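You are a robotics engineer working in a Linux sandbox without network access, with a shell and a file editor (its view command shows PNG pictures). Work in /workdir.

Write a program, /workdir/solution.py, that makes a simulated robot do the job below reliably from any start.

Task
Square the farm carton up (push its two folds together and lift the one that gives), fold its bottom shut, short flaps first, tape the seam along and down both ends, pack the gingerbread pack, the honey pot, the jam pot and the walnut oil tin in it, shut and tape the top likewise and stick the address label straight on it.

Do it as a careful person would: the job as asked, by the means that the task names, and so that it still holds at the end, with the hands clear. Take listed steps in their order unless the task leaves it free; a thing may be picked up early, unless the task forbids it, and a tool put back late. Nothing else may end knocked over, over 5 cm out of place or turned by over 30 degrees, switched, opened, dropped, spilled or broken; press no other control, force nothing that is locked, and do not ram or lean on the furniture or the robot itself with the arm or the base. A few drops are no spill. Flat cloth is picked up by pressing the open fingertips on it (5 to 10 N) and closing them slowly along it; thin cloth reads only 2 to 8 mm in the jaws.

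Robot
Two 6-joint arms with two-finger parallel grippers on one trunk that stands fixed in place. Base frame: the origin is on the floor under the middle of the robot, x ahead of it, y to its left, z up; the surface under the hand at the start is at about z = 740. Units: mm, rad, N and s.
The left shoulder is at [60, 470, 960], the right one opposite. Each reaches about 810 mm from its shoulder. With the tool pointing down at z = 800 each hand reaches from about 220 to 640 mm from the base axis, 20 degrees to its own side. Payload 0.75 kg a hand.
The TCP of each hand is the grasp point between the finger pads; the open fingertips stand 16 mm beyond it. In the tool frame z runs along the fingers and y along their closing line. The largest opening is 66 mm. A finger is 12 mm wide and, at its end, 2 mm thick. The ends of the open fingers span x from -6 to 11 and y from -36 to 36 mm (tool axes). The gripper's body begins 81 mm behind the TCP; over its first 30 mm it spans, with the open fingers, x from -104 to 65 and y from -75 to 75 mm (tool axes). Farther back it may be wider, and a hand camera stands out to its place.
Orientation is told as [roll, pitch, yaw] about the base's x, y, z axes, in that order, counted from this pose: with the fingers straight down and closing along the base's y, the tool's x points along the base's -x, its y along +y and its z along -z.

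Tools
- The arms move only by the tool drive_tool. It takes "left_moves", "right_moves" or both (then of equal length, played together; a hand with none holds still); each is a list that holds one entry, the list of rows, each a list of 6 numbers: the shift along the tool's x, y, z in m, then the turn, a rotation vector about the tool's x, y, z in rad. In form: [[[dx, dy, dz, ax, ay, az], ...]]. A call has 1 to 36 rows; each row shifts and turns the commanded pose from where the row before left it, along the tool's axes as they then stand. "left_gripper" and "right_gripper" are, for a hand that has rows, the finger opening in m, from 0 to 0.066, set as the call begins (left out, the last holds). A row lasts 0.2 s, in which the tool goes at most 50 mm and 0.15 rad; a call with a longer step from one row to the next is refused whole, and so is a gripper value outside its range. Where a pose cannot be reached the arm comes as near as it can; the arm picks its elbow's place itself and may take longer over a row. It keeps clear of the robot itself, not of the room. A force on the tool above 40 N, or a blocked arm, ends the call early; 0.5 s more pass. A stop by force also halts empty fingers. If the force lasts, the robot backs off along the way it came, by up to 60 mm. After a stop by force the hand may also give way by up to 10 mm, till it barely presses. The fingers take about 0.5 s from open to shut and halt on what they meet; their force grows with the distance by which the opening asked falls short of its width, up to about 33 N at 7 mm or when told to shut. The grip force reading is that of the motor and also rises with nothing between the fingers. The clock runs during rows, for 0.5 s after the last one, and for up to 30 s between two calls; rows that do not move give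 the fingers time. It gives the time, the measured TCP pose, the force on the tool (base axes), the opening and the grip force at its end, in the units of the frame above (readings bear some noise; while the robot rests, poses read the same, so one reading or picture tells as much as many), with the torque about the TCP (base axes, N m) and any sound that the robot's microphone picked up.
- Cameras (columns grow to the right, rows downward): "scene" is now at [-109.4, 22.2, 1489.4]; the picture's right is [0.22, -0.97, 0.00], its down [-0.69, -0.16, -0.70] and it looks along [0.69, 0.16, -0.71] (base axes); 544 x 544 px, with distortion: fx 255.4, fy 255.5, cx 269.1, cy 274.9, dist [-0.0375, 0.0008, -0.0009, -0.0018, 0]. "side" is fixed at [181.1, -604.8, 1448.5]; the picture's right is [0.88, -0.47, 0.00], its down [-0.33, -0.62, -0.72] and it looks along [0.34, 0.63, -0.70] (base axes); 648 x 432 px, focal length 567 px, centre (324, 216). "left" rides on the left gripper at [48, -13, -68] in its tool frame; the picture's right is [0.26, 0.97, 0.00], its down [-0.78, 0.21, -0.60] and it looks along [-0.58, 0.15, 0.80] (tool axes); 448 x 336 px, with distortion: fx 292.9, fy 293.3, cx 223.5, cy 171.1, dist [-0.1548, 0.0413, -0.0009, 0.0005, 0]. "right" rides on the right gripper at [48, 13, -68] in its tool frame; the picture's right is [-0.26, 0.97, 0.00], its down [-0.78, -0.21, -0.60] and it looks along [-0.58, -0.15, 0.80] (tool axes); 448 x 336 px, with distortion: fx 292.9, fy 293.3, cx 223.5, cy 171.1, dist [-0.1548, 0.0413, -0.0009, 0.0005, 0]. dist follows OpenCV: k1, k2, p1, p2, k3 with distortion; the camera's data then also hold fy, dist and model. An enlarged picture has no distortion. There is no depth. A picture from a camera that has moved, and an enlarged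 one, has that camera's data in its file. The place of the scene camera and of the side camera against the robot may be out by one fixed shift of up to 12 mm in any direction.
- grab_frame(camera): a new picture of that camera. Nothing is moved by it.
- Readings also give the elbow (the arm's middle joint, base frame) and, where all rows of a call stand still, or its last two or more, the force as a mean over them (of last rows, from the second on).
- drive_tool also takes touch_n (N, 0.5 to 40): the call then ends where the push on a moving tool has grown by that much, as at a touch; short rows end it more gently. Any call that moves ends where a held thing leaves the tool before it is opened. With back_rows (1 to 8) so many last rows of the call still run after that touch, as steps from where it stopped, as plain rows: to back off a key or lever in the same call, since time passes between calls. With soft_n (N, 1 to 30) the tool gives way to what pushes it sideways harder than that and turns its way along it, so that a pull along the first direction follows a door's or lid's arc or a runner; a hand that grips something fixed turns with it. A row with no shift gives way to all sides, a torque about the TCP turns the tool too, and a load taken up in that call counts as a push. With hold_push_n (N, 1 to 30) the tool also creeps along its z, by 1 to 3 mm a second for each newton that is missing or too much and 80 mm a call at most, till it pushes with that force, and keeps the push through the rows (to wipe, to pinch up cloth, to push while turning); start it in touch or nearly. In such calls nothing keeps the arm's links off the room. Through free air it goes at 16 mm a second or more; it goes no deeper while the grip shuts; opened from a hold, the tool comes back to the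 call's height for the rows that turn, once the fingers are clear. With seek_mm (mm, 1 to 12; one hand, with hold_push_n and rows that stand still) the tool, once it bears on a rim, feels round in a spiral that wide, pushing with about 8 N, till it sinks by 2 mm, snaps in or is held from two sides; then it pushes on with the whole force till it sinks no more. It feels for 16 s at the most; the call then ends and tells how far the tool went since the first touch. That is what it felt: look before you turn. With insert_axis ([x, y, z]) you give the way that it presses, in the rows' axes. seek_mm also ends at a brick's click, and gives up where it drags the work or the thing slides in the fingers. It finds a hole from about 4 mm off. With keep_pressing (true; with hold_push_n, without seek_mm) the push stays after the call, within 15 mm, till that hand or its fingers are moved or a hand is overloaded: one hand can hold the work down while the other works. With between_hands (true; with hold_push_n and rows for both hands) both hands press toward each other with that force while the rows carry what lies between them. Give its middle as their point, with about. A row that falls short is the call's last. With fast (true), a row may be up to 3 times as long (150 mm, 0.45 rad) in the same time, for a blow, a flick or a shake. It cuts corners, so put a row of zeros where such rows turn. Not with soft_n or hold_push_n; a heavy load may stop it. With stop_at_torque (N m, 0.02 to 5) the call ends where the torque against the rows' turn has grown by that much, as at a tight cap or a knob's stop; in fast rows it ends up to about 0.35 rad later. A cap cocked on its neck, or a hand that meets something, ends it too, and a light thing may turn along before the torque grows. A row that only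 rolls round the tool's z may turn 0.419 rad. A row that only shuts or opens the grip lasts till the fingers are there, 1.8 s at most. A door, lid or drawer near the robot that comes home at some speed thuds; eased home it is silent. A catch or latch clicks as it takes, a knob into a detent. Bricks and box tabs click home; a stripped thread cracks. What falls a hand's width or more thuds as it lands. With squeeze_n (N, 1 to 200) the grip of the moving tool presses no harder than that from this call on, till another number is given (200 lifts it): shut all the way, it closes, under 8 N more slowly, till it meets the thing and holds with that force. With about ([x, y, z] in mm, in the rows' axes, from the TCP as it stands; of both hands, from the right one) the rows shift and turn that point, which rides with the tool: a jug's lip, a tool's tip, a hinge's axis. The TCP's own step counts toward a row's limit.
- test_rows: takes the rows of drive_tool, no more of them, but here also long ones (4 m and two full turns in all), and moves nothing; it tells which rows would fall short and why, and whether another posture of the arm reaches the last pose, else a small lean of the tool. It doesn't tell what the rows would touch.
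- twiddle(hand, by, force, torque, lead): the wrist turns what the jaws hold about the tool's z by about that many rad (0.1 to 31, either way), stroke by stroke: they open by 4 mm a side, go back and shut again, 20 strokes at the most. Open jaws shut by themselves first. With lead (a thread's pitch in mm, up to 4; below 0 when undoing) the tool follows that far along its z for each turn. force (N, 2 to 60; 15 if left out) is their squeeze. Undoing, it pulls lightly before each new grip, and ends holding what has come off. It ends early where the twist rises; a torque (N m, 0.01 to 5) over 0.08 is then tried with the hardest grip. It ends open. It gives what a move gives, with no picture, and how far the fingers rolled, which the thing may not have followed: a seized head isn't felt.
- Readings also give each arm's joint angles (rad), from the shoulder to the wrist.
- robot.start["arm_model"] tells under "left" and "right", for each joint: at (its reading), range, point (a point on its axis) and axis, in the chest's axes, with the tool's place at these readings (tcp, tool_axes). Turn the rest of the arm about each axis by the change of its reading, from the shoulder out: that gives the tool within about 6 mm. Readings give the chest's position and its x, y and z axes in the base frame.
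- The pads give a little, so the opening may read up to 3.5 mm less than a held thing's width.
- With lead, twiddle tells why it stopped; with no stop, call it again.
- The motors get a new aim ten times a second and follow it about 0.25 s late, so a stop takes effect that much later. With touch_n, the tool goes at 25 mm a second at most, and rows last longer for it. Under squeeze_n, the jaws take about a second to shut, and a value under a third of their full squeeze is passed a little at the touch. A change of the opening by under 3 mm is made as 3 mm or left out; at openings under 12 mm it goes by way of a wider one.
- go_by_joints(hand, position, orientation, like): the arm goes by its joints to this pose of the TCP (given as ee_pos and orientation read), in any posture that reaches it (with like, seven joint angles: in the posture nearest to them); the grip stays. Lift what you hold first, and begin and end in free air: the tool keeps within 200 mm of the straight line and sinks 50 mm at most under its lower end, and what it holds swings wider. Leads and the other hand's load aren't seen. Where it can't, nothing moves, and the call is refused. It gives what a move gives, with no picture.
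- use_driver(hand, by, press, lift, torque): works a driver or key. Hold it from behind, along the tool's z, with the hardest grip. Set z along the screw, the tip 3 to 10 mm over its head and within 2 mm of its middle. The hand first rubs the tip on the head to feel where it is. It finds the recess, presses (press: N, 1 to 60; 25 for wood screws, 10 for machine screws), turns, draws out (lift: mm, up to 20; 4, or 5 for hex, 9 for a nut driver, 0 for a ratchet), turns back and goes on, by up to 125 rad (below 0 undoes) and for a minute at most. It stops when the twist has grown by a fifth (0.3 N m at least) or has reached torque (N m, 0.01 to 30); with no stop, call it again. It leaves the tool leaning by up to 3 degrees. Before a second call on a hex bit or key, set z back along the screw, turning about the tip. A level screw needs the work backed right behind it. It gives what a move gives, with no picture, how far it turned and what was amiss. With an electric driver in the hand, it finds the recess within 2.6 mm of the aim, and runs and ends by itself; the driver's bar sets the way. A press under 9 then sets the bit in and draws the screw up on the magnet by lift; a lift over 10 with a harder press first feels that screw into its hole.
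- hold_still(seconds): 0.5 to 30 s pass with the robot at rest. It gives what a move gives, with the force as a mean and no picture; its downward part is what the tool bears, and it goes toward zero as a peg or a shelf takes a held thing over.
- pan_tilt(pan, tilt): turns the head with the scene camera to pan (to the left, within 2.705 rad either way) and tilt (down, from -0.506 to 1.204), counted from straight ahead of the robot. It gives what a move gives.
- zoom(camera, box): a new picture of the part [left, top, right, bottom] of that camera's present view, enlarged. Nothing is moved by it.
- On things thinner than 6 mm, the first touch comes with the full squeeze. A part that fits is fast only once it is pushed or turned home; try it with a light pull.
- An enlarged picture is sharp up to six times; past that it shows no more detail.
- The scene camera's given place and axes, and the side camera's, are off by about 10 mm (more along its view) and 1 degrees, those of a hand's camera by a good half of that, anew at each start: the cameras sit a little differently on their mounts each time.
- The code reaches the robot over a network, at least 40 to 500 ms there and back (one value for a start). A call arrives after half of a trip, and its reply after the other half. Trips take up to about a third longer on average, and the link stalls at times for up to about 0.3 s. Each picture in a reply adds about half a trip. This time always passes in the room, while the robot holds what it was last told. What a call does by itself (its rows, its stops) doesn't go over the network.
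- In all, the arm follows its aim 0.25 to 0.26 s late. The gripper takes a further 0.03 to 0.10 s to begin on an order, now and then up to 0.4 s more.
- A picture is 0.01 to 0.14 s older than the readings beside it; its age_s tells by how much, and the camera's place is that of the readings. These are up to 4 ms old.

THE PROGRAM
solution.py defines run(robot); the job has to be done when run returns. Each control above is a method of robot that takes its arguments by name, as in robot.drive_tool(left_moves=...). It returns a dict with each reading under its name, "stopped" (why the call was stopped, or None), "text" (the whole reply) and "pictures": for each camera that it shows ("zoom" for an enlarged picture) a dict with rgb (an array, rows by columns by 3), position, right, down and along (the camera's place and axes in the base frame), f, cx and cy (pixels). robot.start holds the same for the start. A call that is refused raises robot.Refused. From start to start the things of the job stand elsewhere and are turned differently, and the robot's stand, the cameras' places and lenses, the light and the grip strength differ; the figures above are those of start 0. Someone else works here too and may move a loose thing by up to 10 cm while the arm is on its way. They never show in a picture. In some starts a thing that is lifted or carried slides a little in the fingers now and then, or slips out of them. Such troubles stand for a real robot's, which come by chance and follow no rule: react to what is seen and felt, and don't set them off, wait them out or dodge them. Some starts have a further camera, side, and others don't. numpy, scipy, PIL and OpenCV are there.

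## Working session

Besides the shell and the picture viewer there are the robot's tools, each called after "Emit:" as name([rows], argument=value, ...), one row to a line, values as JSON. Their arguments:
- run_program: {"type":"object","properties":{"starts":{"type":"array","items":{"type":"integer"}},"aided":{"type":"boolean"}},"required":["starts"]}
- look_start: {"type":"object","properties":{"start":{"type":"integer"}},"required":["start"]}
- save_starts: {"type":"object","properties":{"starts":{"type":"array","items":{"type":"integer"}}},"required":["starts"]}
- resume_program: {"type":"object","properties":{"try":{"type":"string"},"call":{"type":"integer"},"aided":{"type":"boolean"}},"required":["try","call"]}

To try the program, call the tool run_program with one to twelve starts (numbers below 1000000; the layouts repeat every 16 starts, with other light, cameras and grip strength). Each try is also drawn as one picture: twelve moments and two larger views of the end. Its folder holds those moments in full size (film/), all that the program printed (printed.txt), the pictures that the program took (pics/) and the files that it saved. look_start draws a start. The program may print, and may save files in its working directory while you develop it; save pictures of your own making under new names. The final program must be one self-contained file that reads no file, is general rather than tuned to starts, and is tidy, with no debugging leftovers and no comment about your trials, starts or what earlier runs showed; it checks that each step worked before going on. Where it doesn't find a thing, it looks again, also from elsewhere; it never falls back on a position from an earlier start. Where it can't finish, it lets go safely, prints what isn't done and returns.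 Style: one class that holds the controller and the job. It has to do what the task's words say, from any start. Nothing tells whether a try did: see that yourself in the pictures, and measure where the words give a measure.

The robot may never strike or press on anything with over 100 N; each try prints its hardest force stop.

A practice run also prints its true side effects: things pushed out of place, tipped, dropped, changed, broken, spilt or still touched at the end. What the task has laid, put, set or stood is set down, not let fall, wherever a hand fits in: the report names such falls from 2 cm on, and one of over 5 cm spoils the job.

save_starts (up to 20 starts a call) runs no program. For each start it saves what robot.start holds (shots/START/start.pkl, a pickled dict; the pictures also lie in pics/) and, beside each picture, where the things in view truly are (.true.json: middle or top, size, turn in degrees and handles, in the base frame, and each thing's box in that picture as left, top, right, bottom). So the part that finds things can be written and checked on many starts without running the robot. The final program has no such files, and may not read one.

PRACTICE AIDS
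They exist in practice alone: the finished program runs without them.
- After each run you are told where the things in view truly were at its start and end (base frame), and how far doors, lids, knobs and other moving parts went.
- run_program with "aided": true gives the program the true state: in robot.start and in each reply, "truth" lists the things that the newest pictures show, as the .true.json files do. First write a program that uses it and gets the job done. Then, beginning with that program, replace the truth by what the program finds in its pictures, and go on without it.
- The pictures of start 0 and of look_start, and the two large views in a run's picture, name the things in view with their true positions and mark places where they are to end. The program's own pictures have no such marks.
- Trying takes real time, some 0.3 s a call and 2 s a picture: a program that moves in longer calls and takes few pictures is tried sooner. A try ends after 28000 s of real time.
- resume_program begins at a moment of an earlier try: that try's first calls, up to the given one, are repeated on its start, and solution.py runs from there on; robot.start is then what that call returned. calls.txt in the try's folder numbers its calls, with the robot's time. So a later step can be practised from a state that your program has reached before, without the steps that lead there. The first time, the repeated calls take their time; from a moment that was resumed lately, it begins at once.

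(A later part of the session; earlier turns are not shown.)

View /workdir/tmp/m.png

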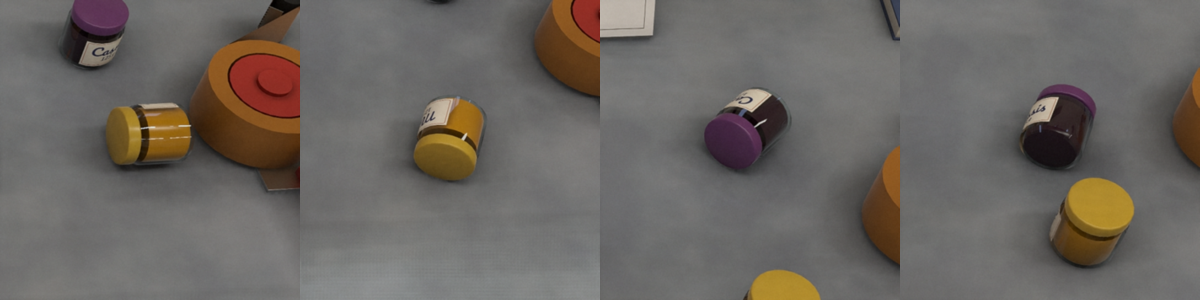

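```bash
cd /workdir; wc -l sol/*.py; cat sol/c_find.py
```

```text
   205 sol/a_head.py
   118 sol/b_see.py
   121 sol/c_find.py
    75 sol/c_fold.py
    54 sol/d_room.py
   202 sol/m_control.py
    86 sol/n_calibrate.py
    93 sol/n_watch.py
   260 sol/o_clear.py
   286 sol/p_square.py
   214 sol/r_tape.py
   134 sol/s_pack.py
    94 sol/t_label.py
    48 sol/y_job.py
     4 sol/z_run.py
  1994 total


# Ranges of hue, saturation and brightness, all against the table's grey.
COLOURS = {
    "grey": [(-180, 180, 0, 0.16, 0.68, 1.4)],
    "white": [(-180, 180, 0, 0.2, 1.45, 9)],
    "dark": [(-180, 180, 0, 0.3, 0, 0.66)],
    "card": [(48, 70, 0.26, 0.64, 0.4, 1.7)],
    "shaded card": [(40, 72, 0.3, 0.75, 0.12, 0.4)],
    "tape": [(42, 70, 0.7, 9, 0.4, 9)],
    "orange": [(25, 48, 0.25, 9, 0.4, 9), (48, 56, 0.6, 9, 0.4, 9), (56, 62, 0.6, 9, 1.42, 9)],
    "yellow": [(73, 92, 0.55, 9, 0.95, 9)],
    "purple": [(-60, -22, 0.35, 9, 0.45, 9)],
    "green": [(98, 170, 0.13, 9, 0.2, 1.3)],
    "ink": [(78, 170, 0.15, 9, 0.3, 1.3)],
    "red": [(-8, 24, 0.6, 9, 0.4, 9)],
}

# How things are told: the colour, the parts that have it, and the turn after which they look the same.
LOOKS = {
    "gingerbread pack": ("orange", shape(block(-59, 59, -23, 23, 0, 43)), 180),
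    "walnut oil tin": ("green", shape(block(-22.5, 22.5, -13.7, 13.7, 1, 60)), 180),
    "honey pot": ("yellow", shape(drum(0, 0, 24.4, 48, 58)), 0),
    "jam pot": ("purple", shape(drum(0, 0, 24.4, 48, 58)), 0),
    "tape gun": ("red", shape(drum(35, 11, 37.5, 56, 56), block(-151, -26, -25, -3, 11, 47)), 360),
    "label": ("white", shape(rectangle(-50, 50, -32, 32, 75)), 180),
    "poster": ("white", shape(apply(turn("y", -63.5), rectangle(0, 302, -210, 210, 0))), 360),
    "flat carton": ("card", shape(block(-136, 136, -190, 190, 0, 10)), 180),
}

# What tells the two ways round apart: the feeder behind the label, the print on the carton's long wall.
MARKS = {"label": (("dark",), shape(block(-26, 92, -60, 60, 0, 75))),
         "flat carton": (("ink", "red"), shape(rectangle(-50, 50, -180, -10, 10)))}


def tint(picture):
    """The picture as hue, saturation and brightness."""
    if "tint" not in picture:
        red, green, blue = np.log(picture["rgb"] + 0.02).transpose(2, 0, 1)
        picture["tint"] = np.dstack([np.degrees(np.arctan2(green - blue, red - green)),
                                     np.hypot(green - blue, red - green), picture["rgb"].max(2)])
    return picture["tint"]


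def coloured(picture, *names):
    return np.any([cv2.inRange(tint(picture), span[::2], span[1::2]) for name in names for span in COLOURS[name]], 0)


def evidence_for(picture, own):
    """For each pixel: 1 where it is the thing's own, -1 on the table or the poster, a little less than 0 elsewhere."""
    against = np.where(coloured(picture, "grey", "white"), -1.0, np.where(coloured(picture, "dark"), 0.0, -0.3))
    return cv2.GaussianBlur(np.where(own, 1.0, against).astype(np.float32), (0, 0), 1.5)


def fit_shape(picture, evidence, parts_of, start, steps, rounds=(1, 0.3)):
    """The numbers near `start` for which the parts cover the most evidence, and how much they cover."""
    def loss(scaled):
        mask = paint(picture, parts_of(scaled * steps))
        return -cv2.mean(evidence, mask)[0] * cv2.countNonZero(mask)

    scaled = np.divide(start, steps)
    for size in rounds:
        simplex = np.vstack([scaled, scaled + size * np.eye(len(steps))])
        best = minimize(loss, scaled, method="Nelder-Mead",
                        options={"initial_simplex": simplex, "xatol": size / 25, "fatol": np.inf})
        scaled = best.x
    return scaled * steps, -best.fun


def agreement(picture, own, parts):
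    """How well the parts and the coloured patches that they touch match, from 0 to 1; dark pixels may hide them."""
    mask = paint(picture, parts) > 0
    patches = cv2.connectedComponents(np.uint8(own))[1]
    counts = np.bincount(patches[mask & own], minlength=patches.max() + 1)
    touched = (counts > 0.1 * counts.sum())[patches]
    hidden = mask & ~own & coloured(picture, "dark")
    return (mask & own).sum() / max(1, ((mask | touched) & ~hidden).sum() + 0.25 * hidden.sum())


def own_pixels(picture, colour, largest=np.inf):
    """The patches of that colour, each filled out to its hull, so that the print on them is included."""
    size = int(picture["f"] / 200) | 1
    own = cv2.medianBlur(np.uint8(coloured(picture, colour)), 5)
    own = cv2.morphologyEx(own, cv2.MORPH_CLOSE, np.ones((size, size)))
    for contour in cv2.findContours(own, cv2.RETR_EXTERNAL, cv2.CHAIN_APPROX_SIMPLE)[0]:
        if cv2.contourArea(contour) < largest:
            cv2.fillConvexPoly(own, cv2.convexHull(contour), 1)
    return own > 0


def find_thing(picture, name, near=None):
    """The thing's pose on the table and how well it matches; the search starts at `near` or at each patch."""
    colour, parts, period = LOOKS[name]
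    middle = parts[0].mean(0)
    own = own_pixels(picture, colour, 3 * (np.ptp(parts[0], axis=0).max() * picture["f"] / 750) ** 2)
    starts = []
    if near is None:
        _, _, stats, centres = cv2.connectedComponentsWithStats(np.uint8(own))
        for area, centre in zip(stats[1:, 4], on_level(picture, centres[1:], TABLE + middle[2])):
            expected = paint(picture, parts[:1] - middle + centre).sum()
            if 150 < centre[0] < 950 and abs(centre[1]) < 750 and 0.25 * expected < area < 2.5 * expected:
                starts += [[place(*centre[:2], TABLE, yaw) @ shift(*-middle[:2]) for yaw in range(0, period or 1, 30)]]
    else:
        starts = [[near]]
    evidence, found = evidence_for(picture, own), []
    steps = np.array([np.ptp(parts[0], axis=0).max() / 10] * 2 + [10] * (period > 0))

    def parts_of(numbers):
        return apply(place(*numbers[:2], TABLE, *numbers[2:]), parts)

    for poses in starts:
        tries = [fit_shape(picture, evidence, parts_of, (*pose[:2, 3], yaw_of(pose))[:len(steps)], steps, (1,))
                 for pose in poses]
        numbers = fit_shape(picture, evidence, parts_of, max(tries, key=lambda fit: fit[1])[0], steps, (0.5, 0.15))[0]
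        found.append((place(*numbers[:2], TABLE, *numbers[2:]), agreement(picture, own, parts_of(numbers))))
    pose, match = max(found, key=lambda fit: fit[1], default=(None, 0.0))
    if name in MARKS and match:
        colours, mark = MARKS[name]
        marked = coloured(picture, *colours)
        pose = max(pose, pose @ turn("z", 180), key=lambda way: marked[paint(picture, apply(way, mark)) > 0].sum())
    return pose, match
```

```bash
cd /workdir; cat sol/o_clear.py; cat sol/a_head.py
```

```text
    def views(self):
        """Pictures of the table: the whole, its halves, and at last what the hands' cameras see of it."""
        yield self.look((430, -50, TABLE), 720)
        for y in (250, -300):
            yield self.look((430, y, TABLE), 430)
        for hand, y in itertools.product(SIDE, (150, 430)):
            yield self.look_from_hand(hand, SIDE[hand] * y)

    def look_closely(self, name, pose):
        parts = apply(pose, LOOKS[name][1]).reshape(-1, 3)
        picture = self.look((parts.min(0) + parts.max(0)) / 2, 70 + 0.7 * np.ptp(parts, axis=0).max())
        return find_thing(picture, name, pose)

    def find(self, name, overview=None):
        """Where a thing is now. It is looked for where it last was, then all over the table."""
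        def sightings():
            if name in self.things:
                yield self.look_closely(name, self.things[name])
            for picture in itertools.chain([overview] if overview else [], self.views()):
                pose, match = find_thing(picture, name)
                if match > 0.5:
                    yield self.look_closely(name, pose)
                if match > 0.8:
                    yield pose, match

        for pose, match in sightings():
            if match >= 0.75:
                self.things[name] = pose
                return pose
        raise Failed(f"the {name} can't be found")

    def lies_still(self, name):
        """Whether a thing is still where it was seen, now that a hand has come close to it."""
        pose, match = self.look_closely(name, self.things[name])
        return match > 0.5 and distance(pose, self.things[name]) < (7 if name in GOODS else 12)

    def survey(self):
        overview = next(self.views())
        for name in LOOKS:
            self.find(name, overview)
        self.gun_home = self.things["tape gun"]

    def note_backdrop(self):
        """Notes what else has the carton's or the tape gun's colours: the poster's drawings, the floor."""
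        picture = self.look((450, -40, 800), 480)
        flat = paint(picture, apply(self.things["flat carton"], shape(block(-146, 146, -200, 200, 0, 14))))
        alike = np.uint8(coloured(picture, "card", "shaded card", "tape", "red")) * (flat == 0)
        alike = cv2.dilate(cv2.morphologyEx(alike, cv2.MORPH_CLOSE, np.ones((3, 21))), np.ones((5, 5)))
        self.backdrop = dict(picture, alike=alike.astype(np.float32), rgb=None, tint=None)

    def obstacles(self, *but):
        return {name: pose for name, pose in self.things.items() if name in BULK and name not in but}

    def can_follow(self, hand, poses, near=USUAL_POSTURE):
        """Whether the hand can go through these poses, with something to spare in each joint."""
        joints = None
        for a, b in zip(poses, poses[1:] or poses):
            for share in np.linspace(0, 1, 2 + int(np.linalg.norm(rotation_vector(inv(a) @ b)) / 0.3)):
                after = self.solve(hand, blend(a, b, share), near if joints is None else joints, 0.15)
                if after is None or after[2] < 0.5 or joints is not None and np.abs(after - joints).max() > 0.9:
                    return False
                joints = after
        return True

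    # ---------------------------------------------------------------- making room

    def holds(self, name, pitches, any_side=False):
        """Ways to hold a thing from above, as tool poses in the thing's frame."""
        size = GOODS[name][1]
        step = 15 if size[0] == size[1] else 90 if any_side and size[0] < 55 else 180
        return [turn("z", yaw) @ shift(z=size[2] - 2) @ turn("y", pitch) @ DOWN @ shift(-2)
                for pitch in pitches for yaw in range(0, 360, step)]

    def righting_holds(self, name, pose):
        """Ways to hold a toppled thing, slanting from its top end, that clear the table also once it stands."""
        x, y, z = apply(pose, (0, 0, 0.6 * GOODS[name][1][2]))
        middle = place(x, y, max(z, TABLE + 21), np.degrees(np.arctan2(pose[1, 2], pose[0, 2])))
        holds = [inv(pose) @ middle @ turn("y", pitch) @ turn("z", yaw) @ DOWN
                 for pitch in (45, 37, 53, 29) for yaw in (0, 180)]
        return [hold for hold in holds
                if all(apply(lay @ hold, hand_points(66))[:, 2].min() > TABLE + 4 for lay in (pose, place(0, 0)))]

    def grasp_room(self, name, grasp, box=None):
        """The room round the open hand on its way down to a grasp, or less than none if it can't get there."""
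        if not self.can_follow(GOODS[name][0], [shift(z=HOVER) @ grasp, grasp]):
            return -np.inf
        others = self.obstacles(name) | ({} if box is None else {"open carton": box})
        return gap(swept([grasp, shift(z=45) @ grasp], hand_points(66)), others)

    def pick(self, name, choose):
        """Lifts a thing by the hold that `choose` gives for its pose, and gives that hold."""
        hand, size, squeeze = GOODS[name][:3]
        for attempt in range(6):
            pose = self.find(name)
            hold = choose(pose)
            grasp = pose @ hold
            with suppress(Stopped):
                self.swing(hand, shift(z=HOVER) @ grasp, USUAL_POSTURE)
                self.move(**{hand: shift(z=55) @ grasp}, grip={hand: 66})
                if attempt > 2 or self.lies_still(name):
                    self.move(**{hand: grasp}, step=12)
                    self.move(**{hand: grasp}, grip={hand: 0}, wait=6, squeeze_n=squeeze)
                    if abs(self.width(hand) + 2 - size[int(abs(hold[1, 1]) > 0.7)]) < 7:
                        self.move(**{hand: [shift(z=45) @ grasp, shift(z=HOVER) @ grasp]}, step=22)
                        self.put_back[hand] = lambda: self.bring_back(hand, grasp)
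                        return hold
            self.grip(**{hand: 66})
            self.rise(hand, grasp[2, 3] + HOVER)
            self.park(hand)
        raise Failed(f"the {name} can't be picked up")

    def set_down(self, hand, grasp):
        self.move(**{hand: shift(z=14) @ grasp}, step=16)
        self.move(**{hand: shift(z=-3) @ grasp}, step=5, wait=1)
        if self.pose(hand)[2, 3] > grasp[2, 3] + 12:
            raise Stopped("something is in the way")
        self.put_back.pop(hand, None)
        self.move(**{hand: grasp}, grip={hand: min(66, self.width(hand) + 12)}, wait=3, squeeze_n=200)

    def bring_back(self, hand, grasp):
        if self.holds_something(hand):
            self.rise(hand, CARRY)
            self.move(**{hand: at_height(grasp, CARRY)})
            self.set_down(hand, grasp)

    def move_aside(self, name, keep_clear):
        """Stands a thing where it is out of the way and within easy reach."""
        hand, size = GOODS[name][:2]
        picture, others = next(self.views()), self.obstacles(name)
        bare = coloured(picture, "grey") | (paint(picture, apply(self.things[name], shape(block(*BULK[name][0])))) > 0)
        body, chosen = lattice(*BULK[name][0]), []

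        def is_free(spot):
            return (gap(keep_clear, {name: spot}) > 12 and gap(apply(spot, body), others) > 14
                    and bare[paint(picture, apply(spot, shape(drum(0, 0, size[0] / 2 + 10, 0, 0)))) > 0].mean() > 0.8
                    and self.packing_holds(name, spot, BOX_SPOT, 15))

        def cost(spot, pose):
            return (distance(spot, pose) + distance(spot, place(340, SIDE[hand] * 330))
                    + abs(wrap(yaw_of(spot) - yaw_of(pose))) / 3 + 10 * max(0, 30 - gap(apply(spot, body), others))
                    + 20 * max(0, 17 - gap(keep_clear, {name: spot})))

        def choose(pose):
            yaws = range(0, 360, 45) if size[0] != size[1] or has_toppled(pose) else [yaw_of(pose)]
            spots = [place(x, SIDE[hand] * y, TABLE, yaw)
                     for x in range(300, 601, 20) for y in range(180, 661, 20) for yaw in yaws]
            spots.sort(key=lambda spot: cost(spot, pose))
            holds = (self.righting_holds(name, pose) if has_toppled(pose)
                     else self.holds(name, (0, -15, 15, -30, 30, -45, 45), any_side=True))
            holds = [(self.grasp_room(name, pose @ hold), hold) for hold in holds]
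            holds = [hold for room, hold in holds if room >= min(15, max(room for room, _ in holds)) and room > -5]
            for spot in filter(is_free, spots) if holds else ():
                for hold in holds:
                    if (self.grasp_room(name, spot @ hold) > 10 and self.can_follow(
                            hand, [shift(z=HOVER) @ pose @ hold, shift(z=HOVER) @ spot @ hold])):
                        chosen.append(spot)
                        return hold
            raise Failed(f"the {name} can't be moved aside")

        hold = self.pick(name, choose)
        grasp = chosen[-1] @ hold
        try:
            self.move(**{hand: shift(z=HOVER) @ grasp})
            self.set_down(hand, grasp)
            self.things[name] = chosen[-1]
            self.move(**{hand: [grasp @ shift(z=-26), shift(z=HOVER) @ grasp]}, step=22)
        except Stopped:
            self.back_off()
        self.park(hand)
        self.find(name)

    def work_points(self, flat, along):
        """The room needed to square the carton up at `flat`, with the hands at `along` on its folds."""
        hands = [self.fold_pose(flat @ shift(along), side, y, 0, lean)
                 for side, y, lean in ((1, 198, 43), (-1, -202, 32))]
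        return np.concatenate([swept([flat, shift(z=68) @ flat], FLAT_POINTS), swept(hands, hand_points())])

    def plan_work(self, flat):
        """Where to square the carton up, clear of what has to stay put, and where to push on its folds."""
        fixed = self.obstacles(*GOODS)

        def cost(plan):
            goal, along = plan
            (x, y), points = goal[:2, 3], self.work_points(*plan)
            return (20 * max(0, 12 - gap(points, fixed)) + 2 * max(0, 400 - x) + max(0, x - 400) + abs(along + 10)
                    + 0.5 * abs(y + 100) + 0.2 * distance(goal, flat) + 3 * abs(yaw_of(goal))
                    + sum(20 for name in GOODS if gap(points, {name: self.things[name]}) < 10))

        return min(((place(x, y, TABLE, yaw), along) for x in range(352, 425, 8) for y in range(-192, -9, 14)
                    for yaw in (-5, 0, 5) for along in (-40, -10, 20)), key=cost)

    def plan_drag(self, flat, goal):
        """Poses from `flat` to `goal`, on the least bent way that keeps clear of what has to stay put."""
        fixed = self.obstacles(*GOODS)
        count = 1 + int(abs(wrap(yaw_of(goal) - yaw_of(flat))) / 8 + distance(goal, flat) / 60)

        def way(bend):
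            return [shift(*np.multiply(bend, np.sin(np.pi * share) ** 0.5)) @ blend(flat, goal, share)
                    for share in np.linspace(0, 1, count + 1)[1:-1]] + [goal]

        return way(min(((x, y) for x in range(-120, 1, 20) for y in range(-100, 101, 25)), key=lambda bend:
                       np.hypot(*bend) + 20 * max(0, 12 - gap(swept(way(bend), FLAT_POINTS), fixed))))

    def drag(self, way):
        """Presses on the flat carton with both hands' fingertips and slides it along."""
        def tips(hand, spot, z=11.0):
            return [shift(*apply(pose, (*spot, z))) @ turn("x", -SIDE[hand] * 20) @ TIP for pose in way]

        def works(hand, spot):
            return (self.can_follow(hand, [shift(z=HOVER) @ tips(hand, spot)[0]] + tips(hand, spot))
                    and gap(swept(tips(hand, spot), hand_points()), self.obstacles()) > 12)

        def outermost(hand):
            spots = [(x, y) for x in range(-100, 101, 25) for y in (-150, -110, -70, -30, 0, 60, 105, 150)]
            for spot in sorted(spots, key=lambda spot: -min(SIDE[hand] * pose[1, 3] for pose in tips(hand, spot))):
                if works(hand, spot):
                    return tips(hand, spot)
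            raise Failed("the flat carton is out of reach")

        left, right = outermost("left"), outermost("right")
        if min(a[1, 3] - b[1, 3] for a, b in zip(left, right)) < 120:
            raise Failed("the flat carton is out of reach")
        self.swing("left", shift(z=HOVER) @ left[0], USUAL_POSTURE)
        self.swing("right", shift(z=HOVER) @ right[0], USUAL_POSTURE)
        self.move(shift(z=25) @ left[0], shift(z=25) @ right[0], grip={"left": 0, "right": 0})
        if self.lies_still("flat carton"):
            self.touch_down(11, left=left[0], right=right[0])
            self.move([at_height(pose, self.aim["left"][2, 3]) for pose in left],
                      [at_height(pose, self.aim["right"][2, 3]) for pose in right], step=12, wait=1)
            self.things["flat carton"] = way[-1]
        self.move(*(shift(z=HOVER) @ self.aim[hand] for hand in SIDE), step=20)
        self.park(*SIDE)

    def make_room(self):
        """Brings the flat carton to where both hands can work on it, and the goods out of the way."""
        goal, along = self.plan_work(self.things["flat carton"])
        room = min(10, gap(self.work_points(goal, along), self.obstacles(*GOODS)))
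        for round_ in range(12):
            flat = self.find("flat carton")
            there = (distance(flat, goal) < 20 and abs(wrap(yaw_of(flat) - yaw_of(goal))) < 4
                     and flat[0, 3] > goal[0, 3] - 6 - round_
                     and gap(self.work_points(flat, along), self.obstacles(*GOODS)) > room - 4 - round_)
            way = [flat] if there else [flat] + self.plan_drag(flat, goal)
            keep_clear = np.concatenate([swept(way[1:] or way, FLAT_POINTS), self.work_points(way[-1], along),
                                         self.later_points()])
            crowded = [name for name in GOODS if gap(keep_clear, {name: self.things[name]}) < 10
                       or not self.packing_holds(name, self.things[name], BOX_SPOT)]
            for name in sorted(crowded, key=lambda name: gap(keep_clear, {name: self.things[name]})):
                self.move_aside(name, np.concatenate([keep_clear, apply(flat, FLAT_POINTS)]))
            if there and not crowded:
                return flat, along
            if not crowded:
                self.drag([pose for pose in way if abs(wrap(yaw_of(pose) - yaw_of(flat))) < 48])
        raise Failed("the flat carton can't be brought within reach")

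    def later_points(self):
        """The room needed for the standing carton and at the tape gun's handle."""
        grasp = self.gun_handle(self.things["tape gun"])
        return np.concatenate([lattice(200, 520, -200, 150, TABLE + 30, TABLE + 30), apply(grasp, hand_points(66))])
"""Squares up the farm carton, shuts and tapes it, packs it and sticks the label on.

Poses are 4 x 4 matrices in the base frame; lengths are in mm, angles in degrees, joints in rad.
"""
import itertools
from collections import namedtuple
from contextlib import suppress

import cv2
import numpy as np
from scipy.optimize import least_squares, minimize
from scipy.spatial.transform import Rotation

SIDE = {"left": 1, "right": -1}
OTHER = {"left": "right", "right": "left"}
TABLE, HOVER, CARRY, LANDING = 740.0, 150.0, 985.0, 275.0

# The arm.
UPPER_ARM, FOREARM, HAND, ELBOW_BEND = 305.9, 300.0, 199.8, 0.196
JOINT_LOW = np.array([-3.054, -1.815, 0.035, -3.054, -1.833, -3.054])
JOINT_HIGH = np.array([3.054, 1.222, 3.107, 3.054, 2.199, 3.054])
JOINT_FRICTION = np.array([5.0, 10.5, 9.0, 6.0, 6.5, 5.0]) / 1000       # rad
FRICTION_BY_TORQUE = np.array([0, 1.2, 0, 0, 0, 0]) / 1000              # rad per N m
SAG_BY_OWN_WEIGHT = np.array([0, 3.2, 1.7, 0, 0, 0]) / 1000             # rad per N m
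SAG_BY_LOAD = np.array([0, 5.0, 1.5, 23.0, 9.0, 60.0]) / 1000           # rad per N m

# How far the readings may be off: for each arm its six joints (degrees), its foot's place (mm) and tilt,
# then the scene camera's place and aim. The waist is off together with the forearm's roll.
ERROR_SPREAD = np.diag([0.25, 0.4, 0.4, 4, 1.2, 2.5, 3.5, 3.5, 1, 0.35, 0.35] * 2 + [10, 10, 15, 0.8, 0.8, 0.8])
ERROR_SPREAD[[0, 11], [3, 14]] = -1.28
ARM_ERRORS, CAMERA_ERRORS = {"left": slice(0, 11), "right": slice(11, 22)}, slice(22, 28)

# Poses (x, y, z, lean, pitch, yaw) in which a hand shows its fingertips to the scene camera.
SHOWING = ((250, 150, 870, 30, 20, 0), (430, -60, 870, 60, 0, -50), (250, 150, 870, 60, -20, -50),
           (250, 150, 1100, 60, -20, -50), (250, -60, 870, 60, -20, -50), (250, 40, 1100, 30, 0, -50),
           (250, 260, 870, 0, 20, -50), (430, 260, 1100, 60, 20, -50), (250, -60, 1100, 30, 45, 0),
           (340, 260, 870, -30, 45, -50))
USUAL_POSTURE = (0.8, 0, 2, 0, 1, 0.8)

# The carton: half length and half width between the creases, wall height, flap length, height of its floor.
LONG, WIDE, WALL, FLAP, FLOOR = 110.0, 80.0, 111.0, 80.0, 8.0

# The lying tape gun: its grasp and its nose from the roller, and its weight (kg) with its place in the tool frame.
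GUN_GRASP, GUN_NOSE, GUN_LOAD, GUN_TILT = (-180, 33, -8), (12, 0, -29), (0.45, (-40, 10, 30)), 10


class Failed(Exception):
    """A step of the job could not be done."""


class Stopped(Failed):
    """A move was out of reach, ended early or didn't have its effect. It may be tried again."""


def shift(x=0.0, y=0.0, z=0.0):
    pose = np.eye(4)
    pose[:3, 3] = x, y, z
    return pose


def turn(axis, degrees):
    i, j = {"x": (1, 2), "y": (2, 0), "z": (0, 1)}[axis]
    pose = np.eye(4)
    pose[i, i] = pose[j, j] = np.cos(np.radians(degrees))
    pose[j, i] = np.sin(np.radians(degrees))
    pose[i, j] = -pose[j, i]
    return pose


def place(x, y, z=TABLE, yaw=0.0):
    return shift(x, y, z) @ turn("z", yaw)


def at_height(pose, z):
    return shift(z=z - pose[2, 3]) @ pose


def yaw_of(pose):
    return np.degrees(np.arctan2(pose[1, 0], pose[0, 0]))


def wrap(degrees, period=360.0):
    return (degrees + period / 2) % period - period / 2


def sin(degrees):
    return np.sin(np.radians(degrees))


def cos(degrees):
    return np.cos(np.radians(degrees))


def apply(pose, points):
    return np.asarray(points, float) @ pose[:3, :3].T + pose[:3, 3]


def rotation_vector(pose):
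    return Rotation.from_matrix(pose[:3, :3]).as_rotvec()


def has_toppled(pose):
    return pose[2, 2] < 0.5


def blend(a, b, share):
    """The pose that lies by this share of the way from a to b."""
    pose = shift(*(a[:3, 3] + share * (b[:3, 3] - a[:3, 3])))
    pose[:3, :3] = a[:3, :3] @ Rotation.from_rotvec(share * rotation_vector(inv(a) @ b)).as_matrix()
    return pose


inv = np.linalg.inv
DOWN = np.diag([-1.0, 1.0, -1.0, 1.0])      # fingers down, closing along y, TCP at the origin
TIP = DOWN @ shift(z=-16)                   # the same with the fingertips at the origin
GUN_ROLLER = shift(141, -50, 29)            # from the middle of the lying gun
GUN_GRIP = shift(-184, 33, -8) @ turn("y", -38) @ DOWN      # the hand on the lifted gun
LABEL_END = shift(-39, 0, 75)               # where the label is pinched, from the table under its middle

# Where the carton stands to have its bottom folded, to have it taped, to be turned over, and to be packed.
FOLD_SPOT, TAPE_SPOT = place(326, 0, TABLE, -90), place(345, -60, TABLE, -12)
TURN_SPOT, BOX_SPOT = place(410, -30), place(348, 6, TABLE, -10)

# The things to pack, in their order: the hand, the size, the squeeze (N), the hand's pitch and the place on the
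# carton's floor. The hand is too wide to reach the far end upright, so the pack is set there on its near edge.
GOODS = {
    "gingerbread pack": ("left", (120, 48, 42), 5, 0, shift(40, -3) @ turn("y", -20) @ shift(24) @ turn("z", 90)),
    "honey pot": ("right", (52, 52, 58), 200, 8, shift(2, 30) @ turn("z", -90)),
    "jam pot": ("right", (52, 52, 58), 200, -4, shift(2, -30) @ turn("z", -90)),
    "walnut oil tin": ("left", (48, 30, 69), 200, 25, shift(-64)),
}


def arm_frames(hand, joints):
    """The frames after each of the six joints, and the tool pose."""
    a = np.degrees(joints) * [-SIDE[hand], 1, 1, -SIDE[hand], 1, -SIDE[hand]]
    links = (shift(60, 470 * SIDE[hand], 960), shift(),
             shift(UPPER_ARM * np.sin(ELBOW_BEND), 0, UPPER_ARM * np.cos(ELBOW_BEND)),
             shift(z=FOREARM), shift(), shift())
    frames = [np.eye(4)]
    for link, axis, angle in zip(links, "zyyzyz", a):
        frames.append(frames[-1] @ link @ turn(axis, angle))
    return np.array(frames[1:]), frames[-1] @ shift(z=HAND)


def solve_arm(hand, pose, near, margin=0.04):
    """The joint angles for a tool pose that lie nearest to `near`, or None."""
    mirror = -SIDE[hand]
    wrist = pose[:3, 3] - HAND * pose[:3, 2] - (60, 470 * SIDE[hand], 960)
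    cosine = (wrist @ wrist - UPPER_ARM ** 2 - FOREARM ** 2) / (2 * UPPER_ARM * FOREARM)
    if abs(cosine) > 0.985:
        return None
    bend = np.arccos(cosine)
    lean = (np.arctan2(np.hypot(*wrist[:2]), wrist[2])
            - np.arctan2(FOREARM * np.sin(bend), UPPER_ARM + FOREARM * np.cos(bend)))
    swing = np.arctan2(wrist[1], wrist[0])
    rest = (turn("z", np.degrees(swing)) @ turn("y", np.degrees(lean + bend))).T @ pose
    found = [np.array([mirror * swing, lean - ELBOW_BEND, bend + ELBOW_BEND,
                       mirror * np.arctan2(s * rest[1, 2], s * rest[0, 2]),
                       s * np.arccos(np.clip(rest[2, 2], -1, 1)),
                       mirror * np.arctan2(s * rest[2, 1], -s * rest[2, 0])]) for s in (1, -1)]
    found = [q for q in found if np.all(q > JOINT_LOW + margin) and np.all(q < JOINT_HIGH - margin)]
    return min(found, key=lambda q: np.abs(q - near).sum(), default=None)


def arm_errors(errors, hand):
    """The offsets of the joints, and how the whole arm is displaced."""
    errors, shoulder = errors[ARM_ERRORS[hand]], shift(60, 470 * SIDE[hand], 960)
    tilt = shoulder @ turn("x", errors[9]) @ turn("y", errors[10]) @ shift(*-shoulder[:3, 3])
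    return np.radians(errors[:6]), shift(*errors[6:9]) @ tilt


def true_tool(errors, hand, joints):
    """The tool pose at these joint readings."""
    offsets, foot = arm_errors(errors, hand)
    return foot @ arm_frames(hand, joints + offsets)[1]


def true_view(errors, picture):
    """A picture of the scene camera with the pose that it was truly taken from."""
    moved, turned = np.split(errors[CAMERA_ERRORS], 2)
    pose = shift(*(picture["position"] + moved))
    axes = np.column_stack([picture["right"], picture["down"], picture["along"]])
    pose[:3, :3] = cv2.Rodrigues(np.radians(turned))[0] @ axes
    return dict(picture, pose=pose)


def weight_torques(hand, joints, load):
    """The joint torques from the arm's own weight and from a load (kg, place in the tool frame)."""
    frames, tool = arm_frames(hand, joints)
    points = frames[:, :3, 3]
    axes = np.array([frame[:3, i] * (-SIDE[hand] if i == 2 else 1)
                     for frame, i in zip(frames, (2, 1, 1, 2, 1, 2))])

    def torques(mass, centre, carriers):
        torque = np.sum(axes * np.cross(centre - points, (0, 0, -9.81e-3 * mass)), axis=1)
        return torque * (np.arange(6) < carriers)

    own = (torques(0.79, 0.3 * points[1] + 0.7 * points[2], 2)
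           + torques(0.73, 0.38 * points[2] + 0.62 * points[3], 3)
           + torques(0.85, apply(tool, (-10, 0, -105)), 6))
    return own, torques(load[0], apply(tool, load[1]), 6)


NO_LOAD = (0.0, (0, 0, 0))
```

```bash
cd /workdir; cat sol/b_see.py; sed -n 1,54p sol/d_room.py; ls tmp/*.py | head -80; cat dev/final; cat dev/b
```

```text
def project(picture, points):
    local = (np.asarray(points, float) - picture["pose"][:3, 3]) @ picture["pose"][:3, :3]
    return local[..., :2] / local[..., 2:] * picture["f"] + (picture["cx"], picture["cy"])


def on_level(picture, pixels, z):
    """Where the rays through these pixels meet the height z."""
    flat = (np.asarray(pixels, float) - (picture["cx"], picture["cy"])) / picture["f"]
    rays = np.concatenate([flat, np.ones_like(flat[..., :1])], -1) @ picture["pose"][:3, :3].T
    eye = picture["pose"][:3, 3]
    return eye + rays * (z - eye[2]) / rays[..., 2:]


def sample(image, pixels):
    pixels = np.asarray(pixels, np.float32)
    flat = pixels.reshape(len(pixels), -1, 2)
    return cv2.remap(image, flat, None, cv2.INTER_LINEAR, borderValue=np.nan).reshape(pixels.shape[:-1])


def table_grey(picture):
    """The commonest colour of the table, but for what the robot's dark parts hide."""
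    grid = [(x, y, TABLE) for x in range(260, 640, 8) for y in range(-480, 481, 8)]
    colours = np.log([sample(channel, project(picture, grid)) + 1 for channel in cv2.split(picture["rgb"])]).T
    colours = colours[np.isfinite(colours).all(1)]
    colours = colours[colours.mean(1) > np.percentile(colours.mean(1), 70) - 0.6]
    tints = colours - colours.mean(1, keepdims=True)
    alike = [np.linalg.norm(tints - tint, axis=1) < 0.05 for tint in tints[::23]]
    return np.exp(np.median(colours[max(alike, key=np.sum)], axis=0))


def prism(lower, upper):
    """The side faces between two rings of points."""
    lower, upper = np.asarray(lower, float), np.asarray(upper, float)
    return np.stack([lower, np.roll(lower, -1, 0), np.roll(upper, -1, 0), upper], 1)


def rectangle(x0, x1, y0, y1, z):
    return np.array([(x0, y0, z), (x1, y0, z), (x1, y1, z), (x0, y1, z)], float)


def block(x0, x1, y0, y1, z0, z1):
    return np.concatenate([rectangle(x0, x1, y0, y1, z0), rectangle(x0, x1, y0, y1, z1)])


def drum(x, y, radius, z0, z1):
    return np.array([(x + radius * cos(a), y + radius * sin(a), z) for z in (z0, z1) for a in range(0, 360, 20)])


def shape(*parts):
    """Convex parts, each given by its corners, as one array."""
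    return np.array([np.resize(part, (max(map(len, parts)), 3)) for part in parts])


def paint(picture, parts):
    """Where these convex parts cover the picture."""
    mask = np.zeros(picture["rgb"].shape[:2], np.uint8)
    for corners in np.round(project(picture, parts).clip(-2000, 2000) * 16).astype(np.int32):
        cv2.fillConvexPoly(mask, cv2.convexHull(corners), 1, shift=4)
    return mask


def outline(picture, faces, spacing=5.0):
    """Points on the faces' outline in the picture: (corner, next corner, share between them), and the way out."""
    corners = project(picture, faces).reshape(-1, 2)
    first = np.arange(len(corners))
    second = first - first % 4 + (first + 1) % 4
    counts = (np.linalg.norm(corners[second] - corners, axis=1) / spacing).astype(int)
    first, second = np.repeat(first, counts), np.repeat(second, counts)
    share = np.concatenate([(np.arange(count) + 0.5) / count for count in counts])[:, None]
    along = corners[second] - corners[first]
    pixels = corners[first] + share * along
    normal = along[:, ::-1] * (1, -1) / np.linalg.norm(along, axis=1, keepdims=True)
    mask = paint(picture, faces).astype(np.float32)
    way = sample(mask, pixels - 1.6 * normal) - sample(mask, pixels + 1.6 * normal)
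    keep = np.abs(way) > 0.7
    return first[keep], second[keep], share[keep], (normal * np.sign(way)[:, None])[keep]


def between(faces, first, second, share):
    corners = faces.reshape(-1, 3)
    return corners[first] + share * (corners[second] - corners[first])


def find_edges(image, pixels, normals, reach):
    """How far along each normal the image drops by a clear step, which is 1 or more; nan where it doesn't."""
    steps = np.arange(-reach - 3, reach + 4)
    profile = sample(image, pixels[:, None] + steps[:, None] * normals[:, None])
    drop = profile[:, :-4] + profile[:, 1:-3] / 2 - profile[:, 3:-1] / 2 - profile[:, 4:]
    before, at, after = drop[:, :-2] / 1.5, drop[:, 1:-1] / 1.5, drop[:, 2:] / 1.5
    good = (at > 1) & (at >= before) & (at > after)
    best = np.argmax(np.where(good, np.minimum(at, 2) - np.abs(steps[3:-3]) / reach, -np.inf), axis=1)
    before, at, after, good = (values[np.arange(len(best)), best] for values in (before, at, after, good))
    fraction = (after - before) / np.maximum(2 * (2 * at - before - after), 1e-6)
    return np.where(good, steps[3:-3][best] + fraction, np.nan)


def shift_scores(image, pixels, normals, reach):
    """For each shift of an outline in the picture, up to `reach`, the share of it that lies on clear steps."""
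    padded = np.pad(image, reach + 8, constant_values=np.nan)
    size = 2 * reach + 1
    score = np.zeros((size, size), np.float32)
    for pixel, normal in zip(np.clip(pixels, 0, np.array(image.shape[::-1]) - 1), normals):
        (u, v), (s, t) = (np.round(pixel + way * normal).astype(int) + 8 for way in (-2.5, 2.5))
        score += np.nan_to_num(np.clip(padded[v:v + size, u:u + size] - padded[t:t + size, s:s + size], -1, 1))
    return score / max(1, len(pixels))


def finger_ends(width):
    """The last 30 mm of both fingers, in the tool frame."""
    return np.concatenate([prism(rectangle(-1.4, 8.9, s * width / 2, s * (width / 2 + 1.2), 16),
                                 rectangle(-12.3, 14.5, s * (width / 2 + 3.1), s * (width / 2 + 15), -14))
                           for s in (1, -1)])


def darkness(picture):
    return -np.minimum(picture["rgb"].max(2), 1.0) / 0.14


# The room that things take up, as blocks about their poses on the table.
BULK = {name: [(-size[0] / 2, size[0] / 2, -size[1] / 2, size[1] / 2, -20, size[2])]
        for name, (_, size, *_) in GOODS.items()}
BULK.update({
    "tape gun": [(-153, -20, -30, 0, -20, 48), (-21, 91, -45, 66, -20, 58), (60, 155, -63, -20, -20, 58)],
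    "label": [(-26, 92, -60, 60, -20, 75), (-50, 50, -32, 32, 70, 76)],
    "poster": [(max(0, z) / 2 - 4, 185, -210, 210, z - 20, z + 20) for z in range(0, 270, 20)],
    "carton": [(-LONG - 3, LONG + 3, -WIDE - 3, WIDE + 3, -20, WALL + 4)],
    "open carton": [(-LONG - 3, LONG + 3, -WIDE - 3, WIDE + 3, -20, WALL + FLAP),
                    (-LONG, LONG, -130, 130, WALL, WALL + 45)],
    "platform": [(-300, 180, -620, 620, 75, 93)],
})


def lattice(x0, x1, y0, y1, z0, z1, spacing=22):
    axes = [np.linspace(a, b, int(np.ceil((b - a) / spacing)) + 1) for a, b in ((x0, x1), (y0, y1), (z0, z1))]
    return np.stack(np.meshgrid(*axes), -1).reshape(-1, 3)


def hand_points(opening=0.0):
    """Points all over a hand, in the tool frame: the fingers, their rail, and the cameras on either side."""
    fingers = [(x * (6 + 0.3 * back), side * (opening / 2 + 1 + y * 0.4 * back), 16 - back)
               for back in range(0, 80, 15) for x in (-1, 0, 1) for y in (0, 1) for side in (1, -1)]
    return np.concatenate([fingers, lattice(-20, 20, -77, 77, -103, -73), lattice(38, 66, -25, 25, -92, -62),
                           lattice(-115, -60, -22, 22, -142, -95)])


def gap(points, things):
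    """How far the nearest of the points is from the things (name: pose); below 0 if it is inside."""
    nearest = np.inf
    for name, pose in things.items():
        blocks = np.array(BULK[name], float)
        local = apply(inv(pose), points).reshape(-1, 1, 3)
        beyond = np.maximum(blocks[:, ::2] - local, local - blocks[:, 1::2])
        nearest = min(nearest, (np.linalg.norm(beyond.clip(0), axis=2) + beyond.max(2).clip(None, 0)).min())
    return nearest


def swept(poses, points):
    return np.concatenate([apply(pose, points) for pose in poses])


def distance(a, b):
    return np.linalg.norm(a[:3, 3] - b[:3, 3])


FLAT_POINTS = lattice(-136, 136, -190, 190, 5, 5)

# More than enough to cover a hand (tool frame) and a forearm (frame of its roll joint) in a picture.
HAND_COVER = shape(block(-25, 25, -45, 45, -75, 16), block(-28, 28, -82, 82, -108, -68),
                   block(-120, 70, -30, 30, -150, -60), block(-42, 42, -42, 42, -240, -100))
FOREARM_COVER = shape(block(-42, 42, -42, 42, -330, 30))
tmp/all.py
tmp/crop.py
tmp/design.py
tmp/e.py
tmp/e1.py
tmp/e2.py
tmp/e3.py
tmp/ed.py
tmp/ends.py
tmp/exp.py
tmp/exp_batch.py
tmp/exp_tape.py
tmp/f.py
tmp/g.py
tmp/gs.py
tmp/hand.py
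tmp/ik.py
tmp/ma.py
tmp/ma2.py
tmp/mo.py
tmp/mont.py
tmp/near.py
tmp/new.py
tmp/nw.py
tmp/ov.py
tmp/ov2.py
tmp/ov3.py
tmp/ov4.py
tmp/plat.py
tmp/s.py
tmp/t.py
tmp/t1.py
tmp/t2.py
tmp/t3.py
tmp/t4.py
tmp/t5.py
tmp/t6.py
tmp/t7.py
tmp/t8.py
tmp/t9.py
tmp/tq.py
tmp/v.py
tmp/w.py
tmp/z.py
#!/bin/bash
cat /workdir/sol/[a-z]_*.py > /workdir/solution.py; cd /workdir; python3 -c "import solution" && wc -l solution.py
#!/bin/bash
# build solution.py = sol parts + harness + experiment from stdin (or -r: the last one), then dry-run
if [ "$2" != "-r" ]; then cat > /workdir/tmp/exp.py; fi
cat /workdir/sol/[a-y]_*.py /workdir/dev/harness.py /workdir/tmp/exp.py > /workdir/solution.py; python3 /workdir/dev/dry2.py $1
```

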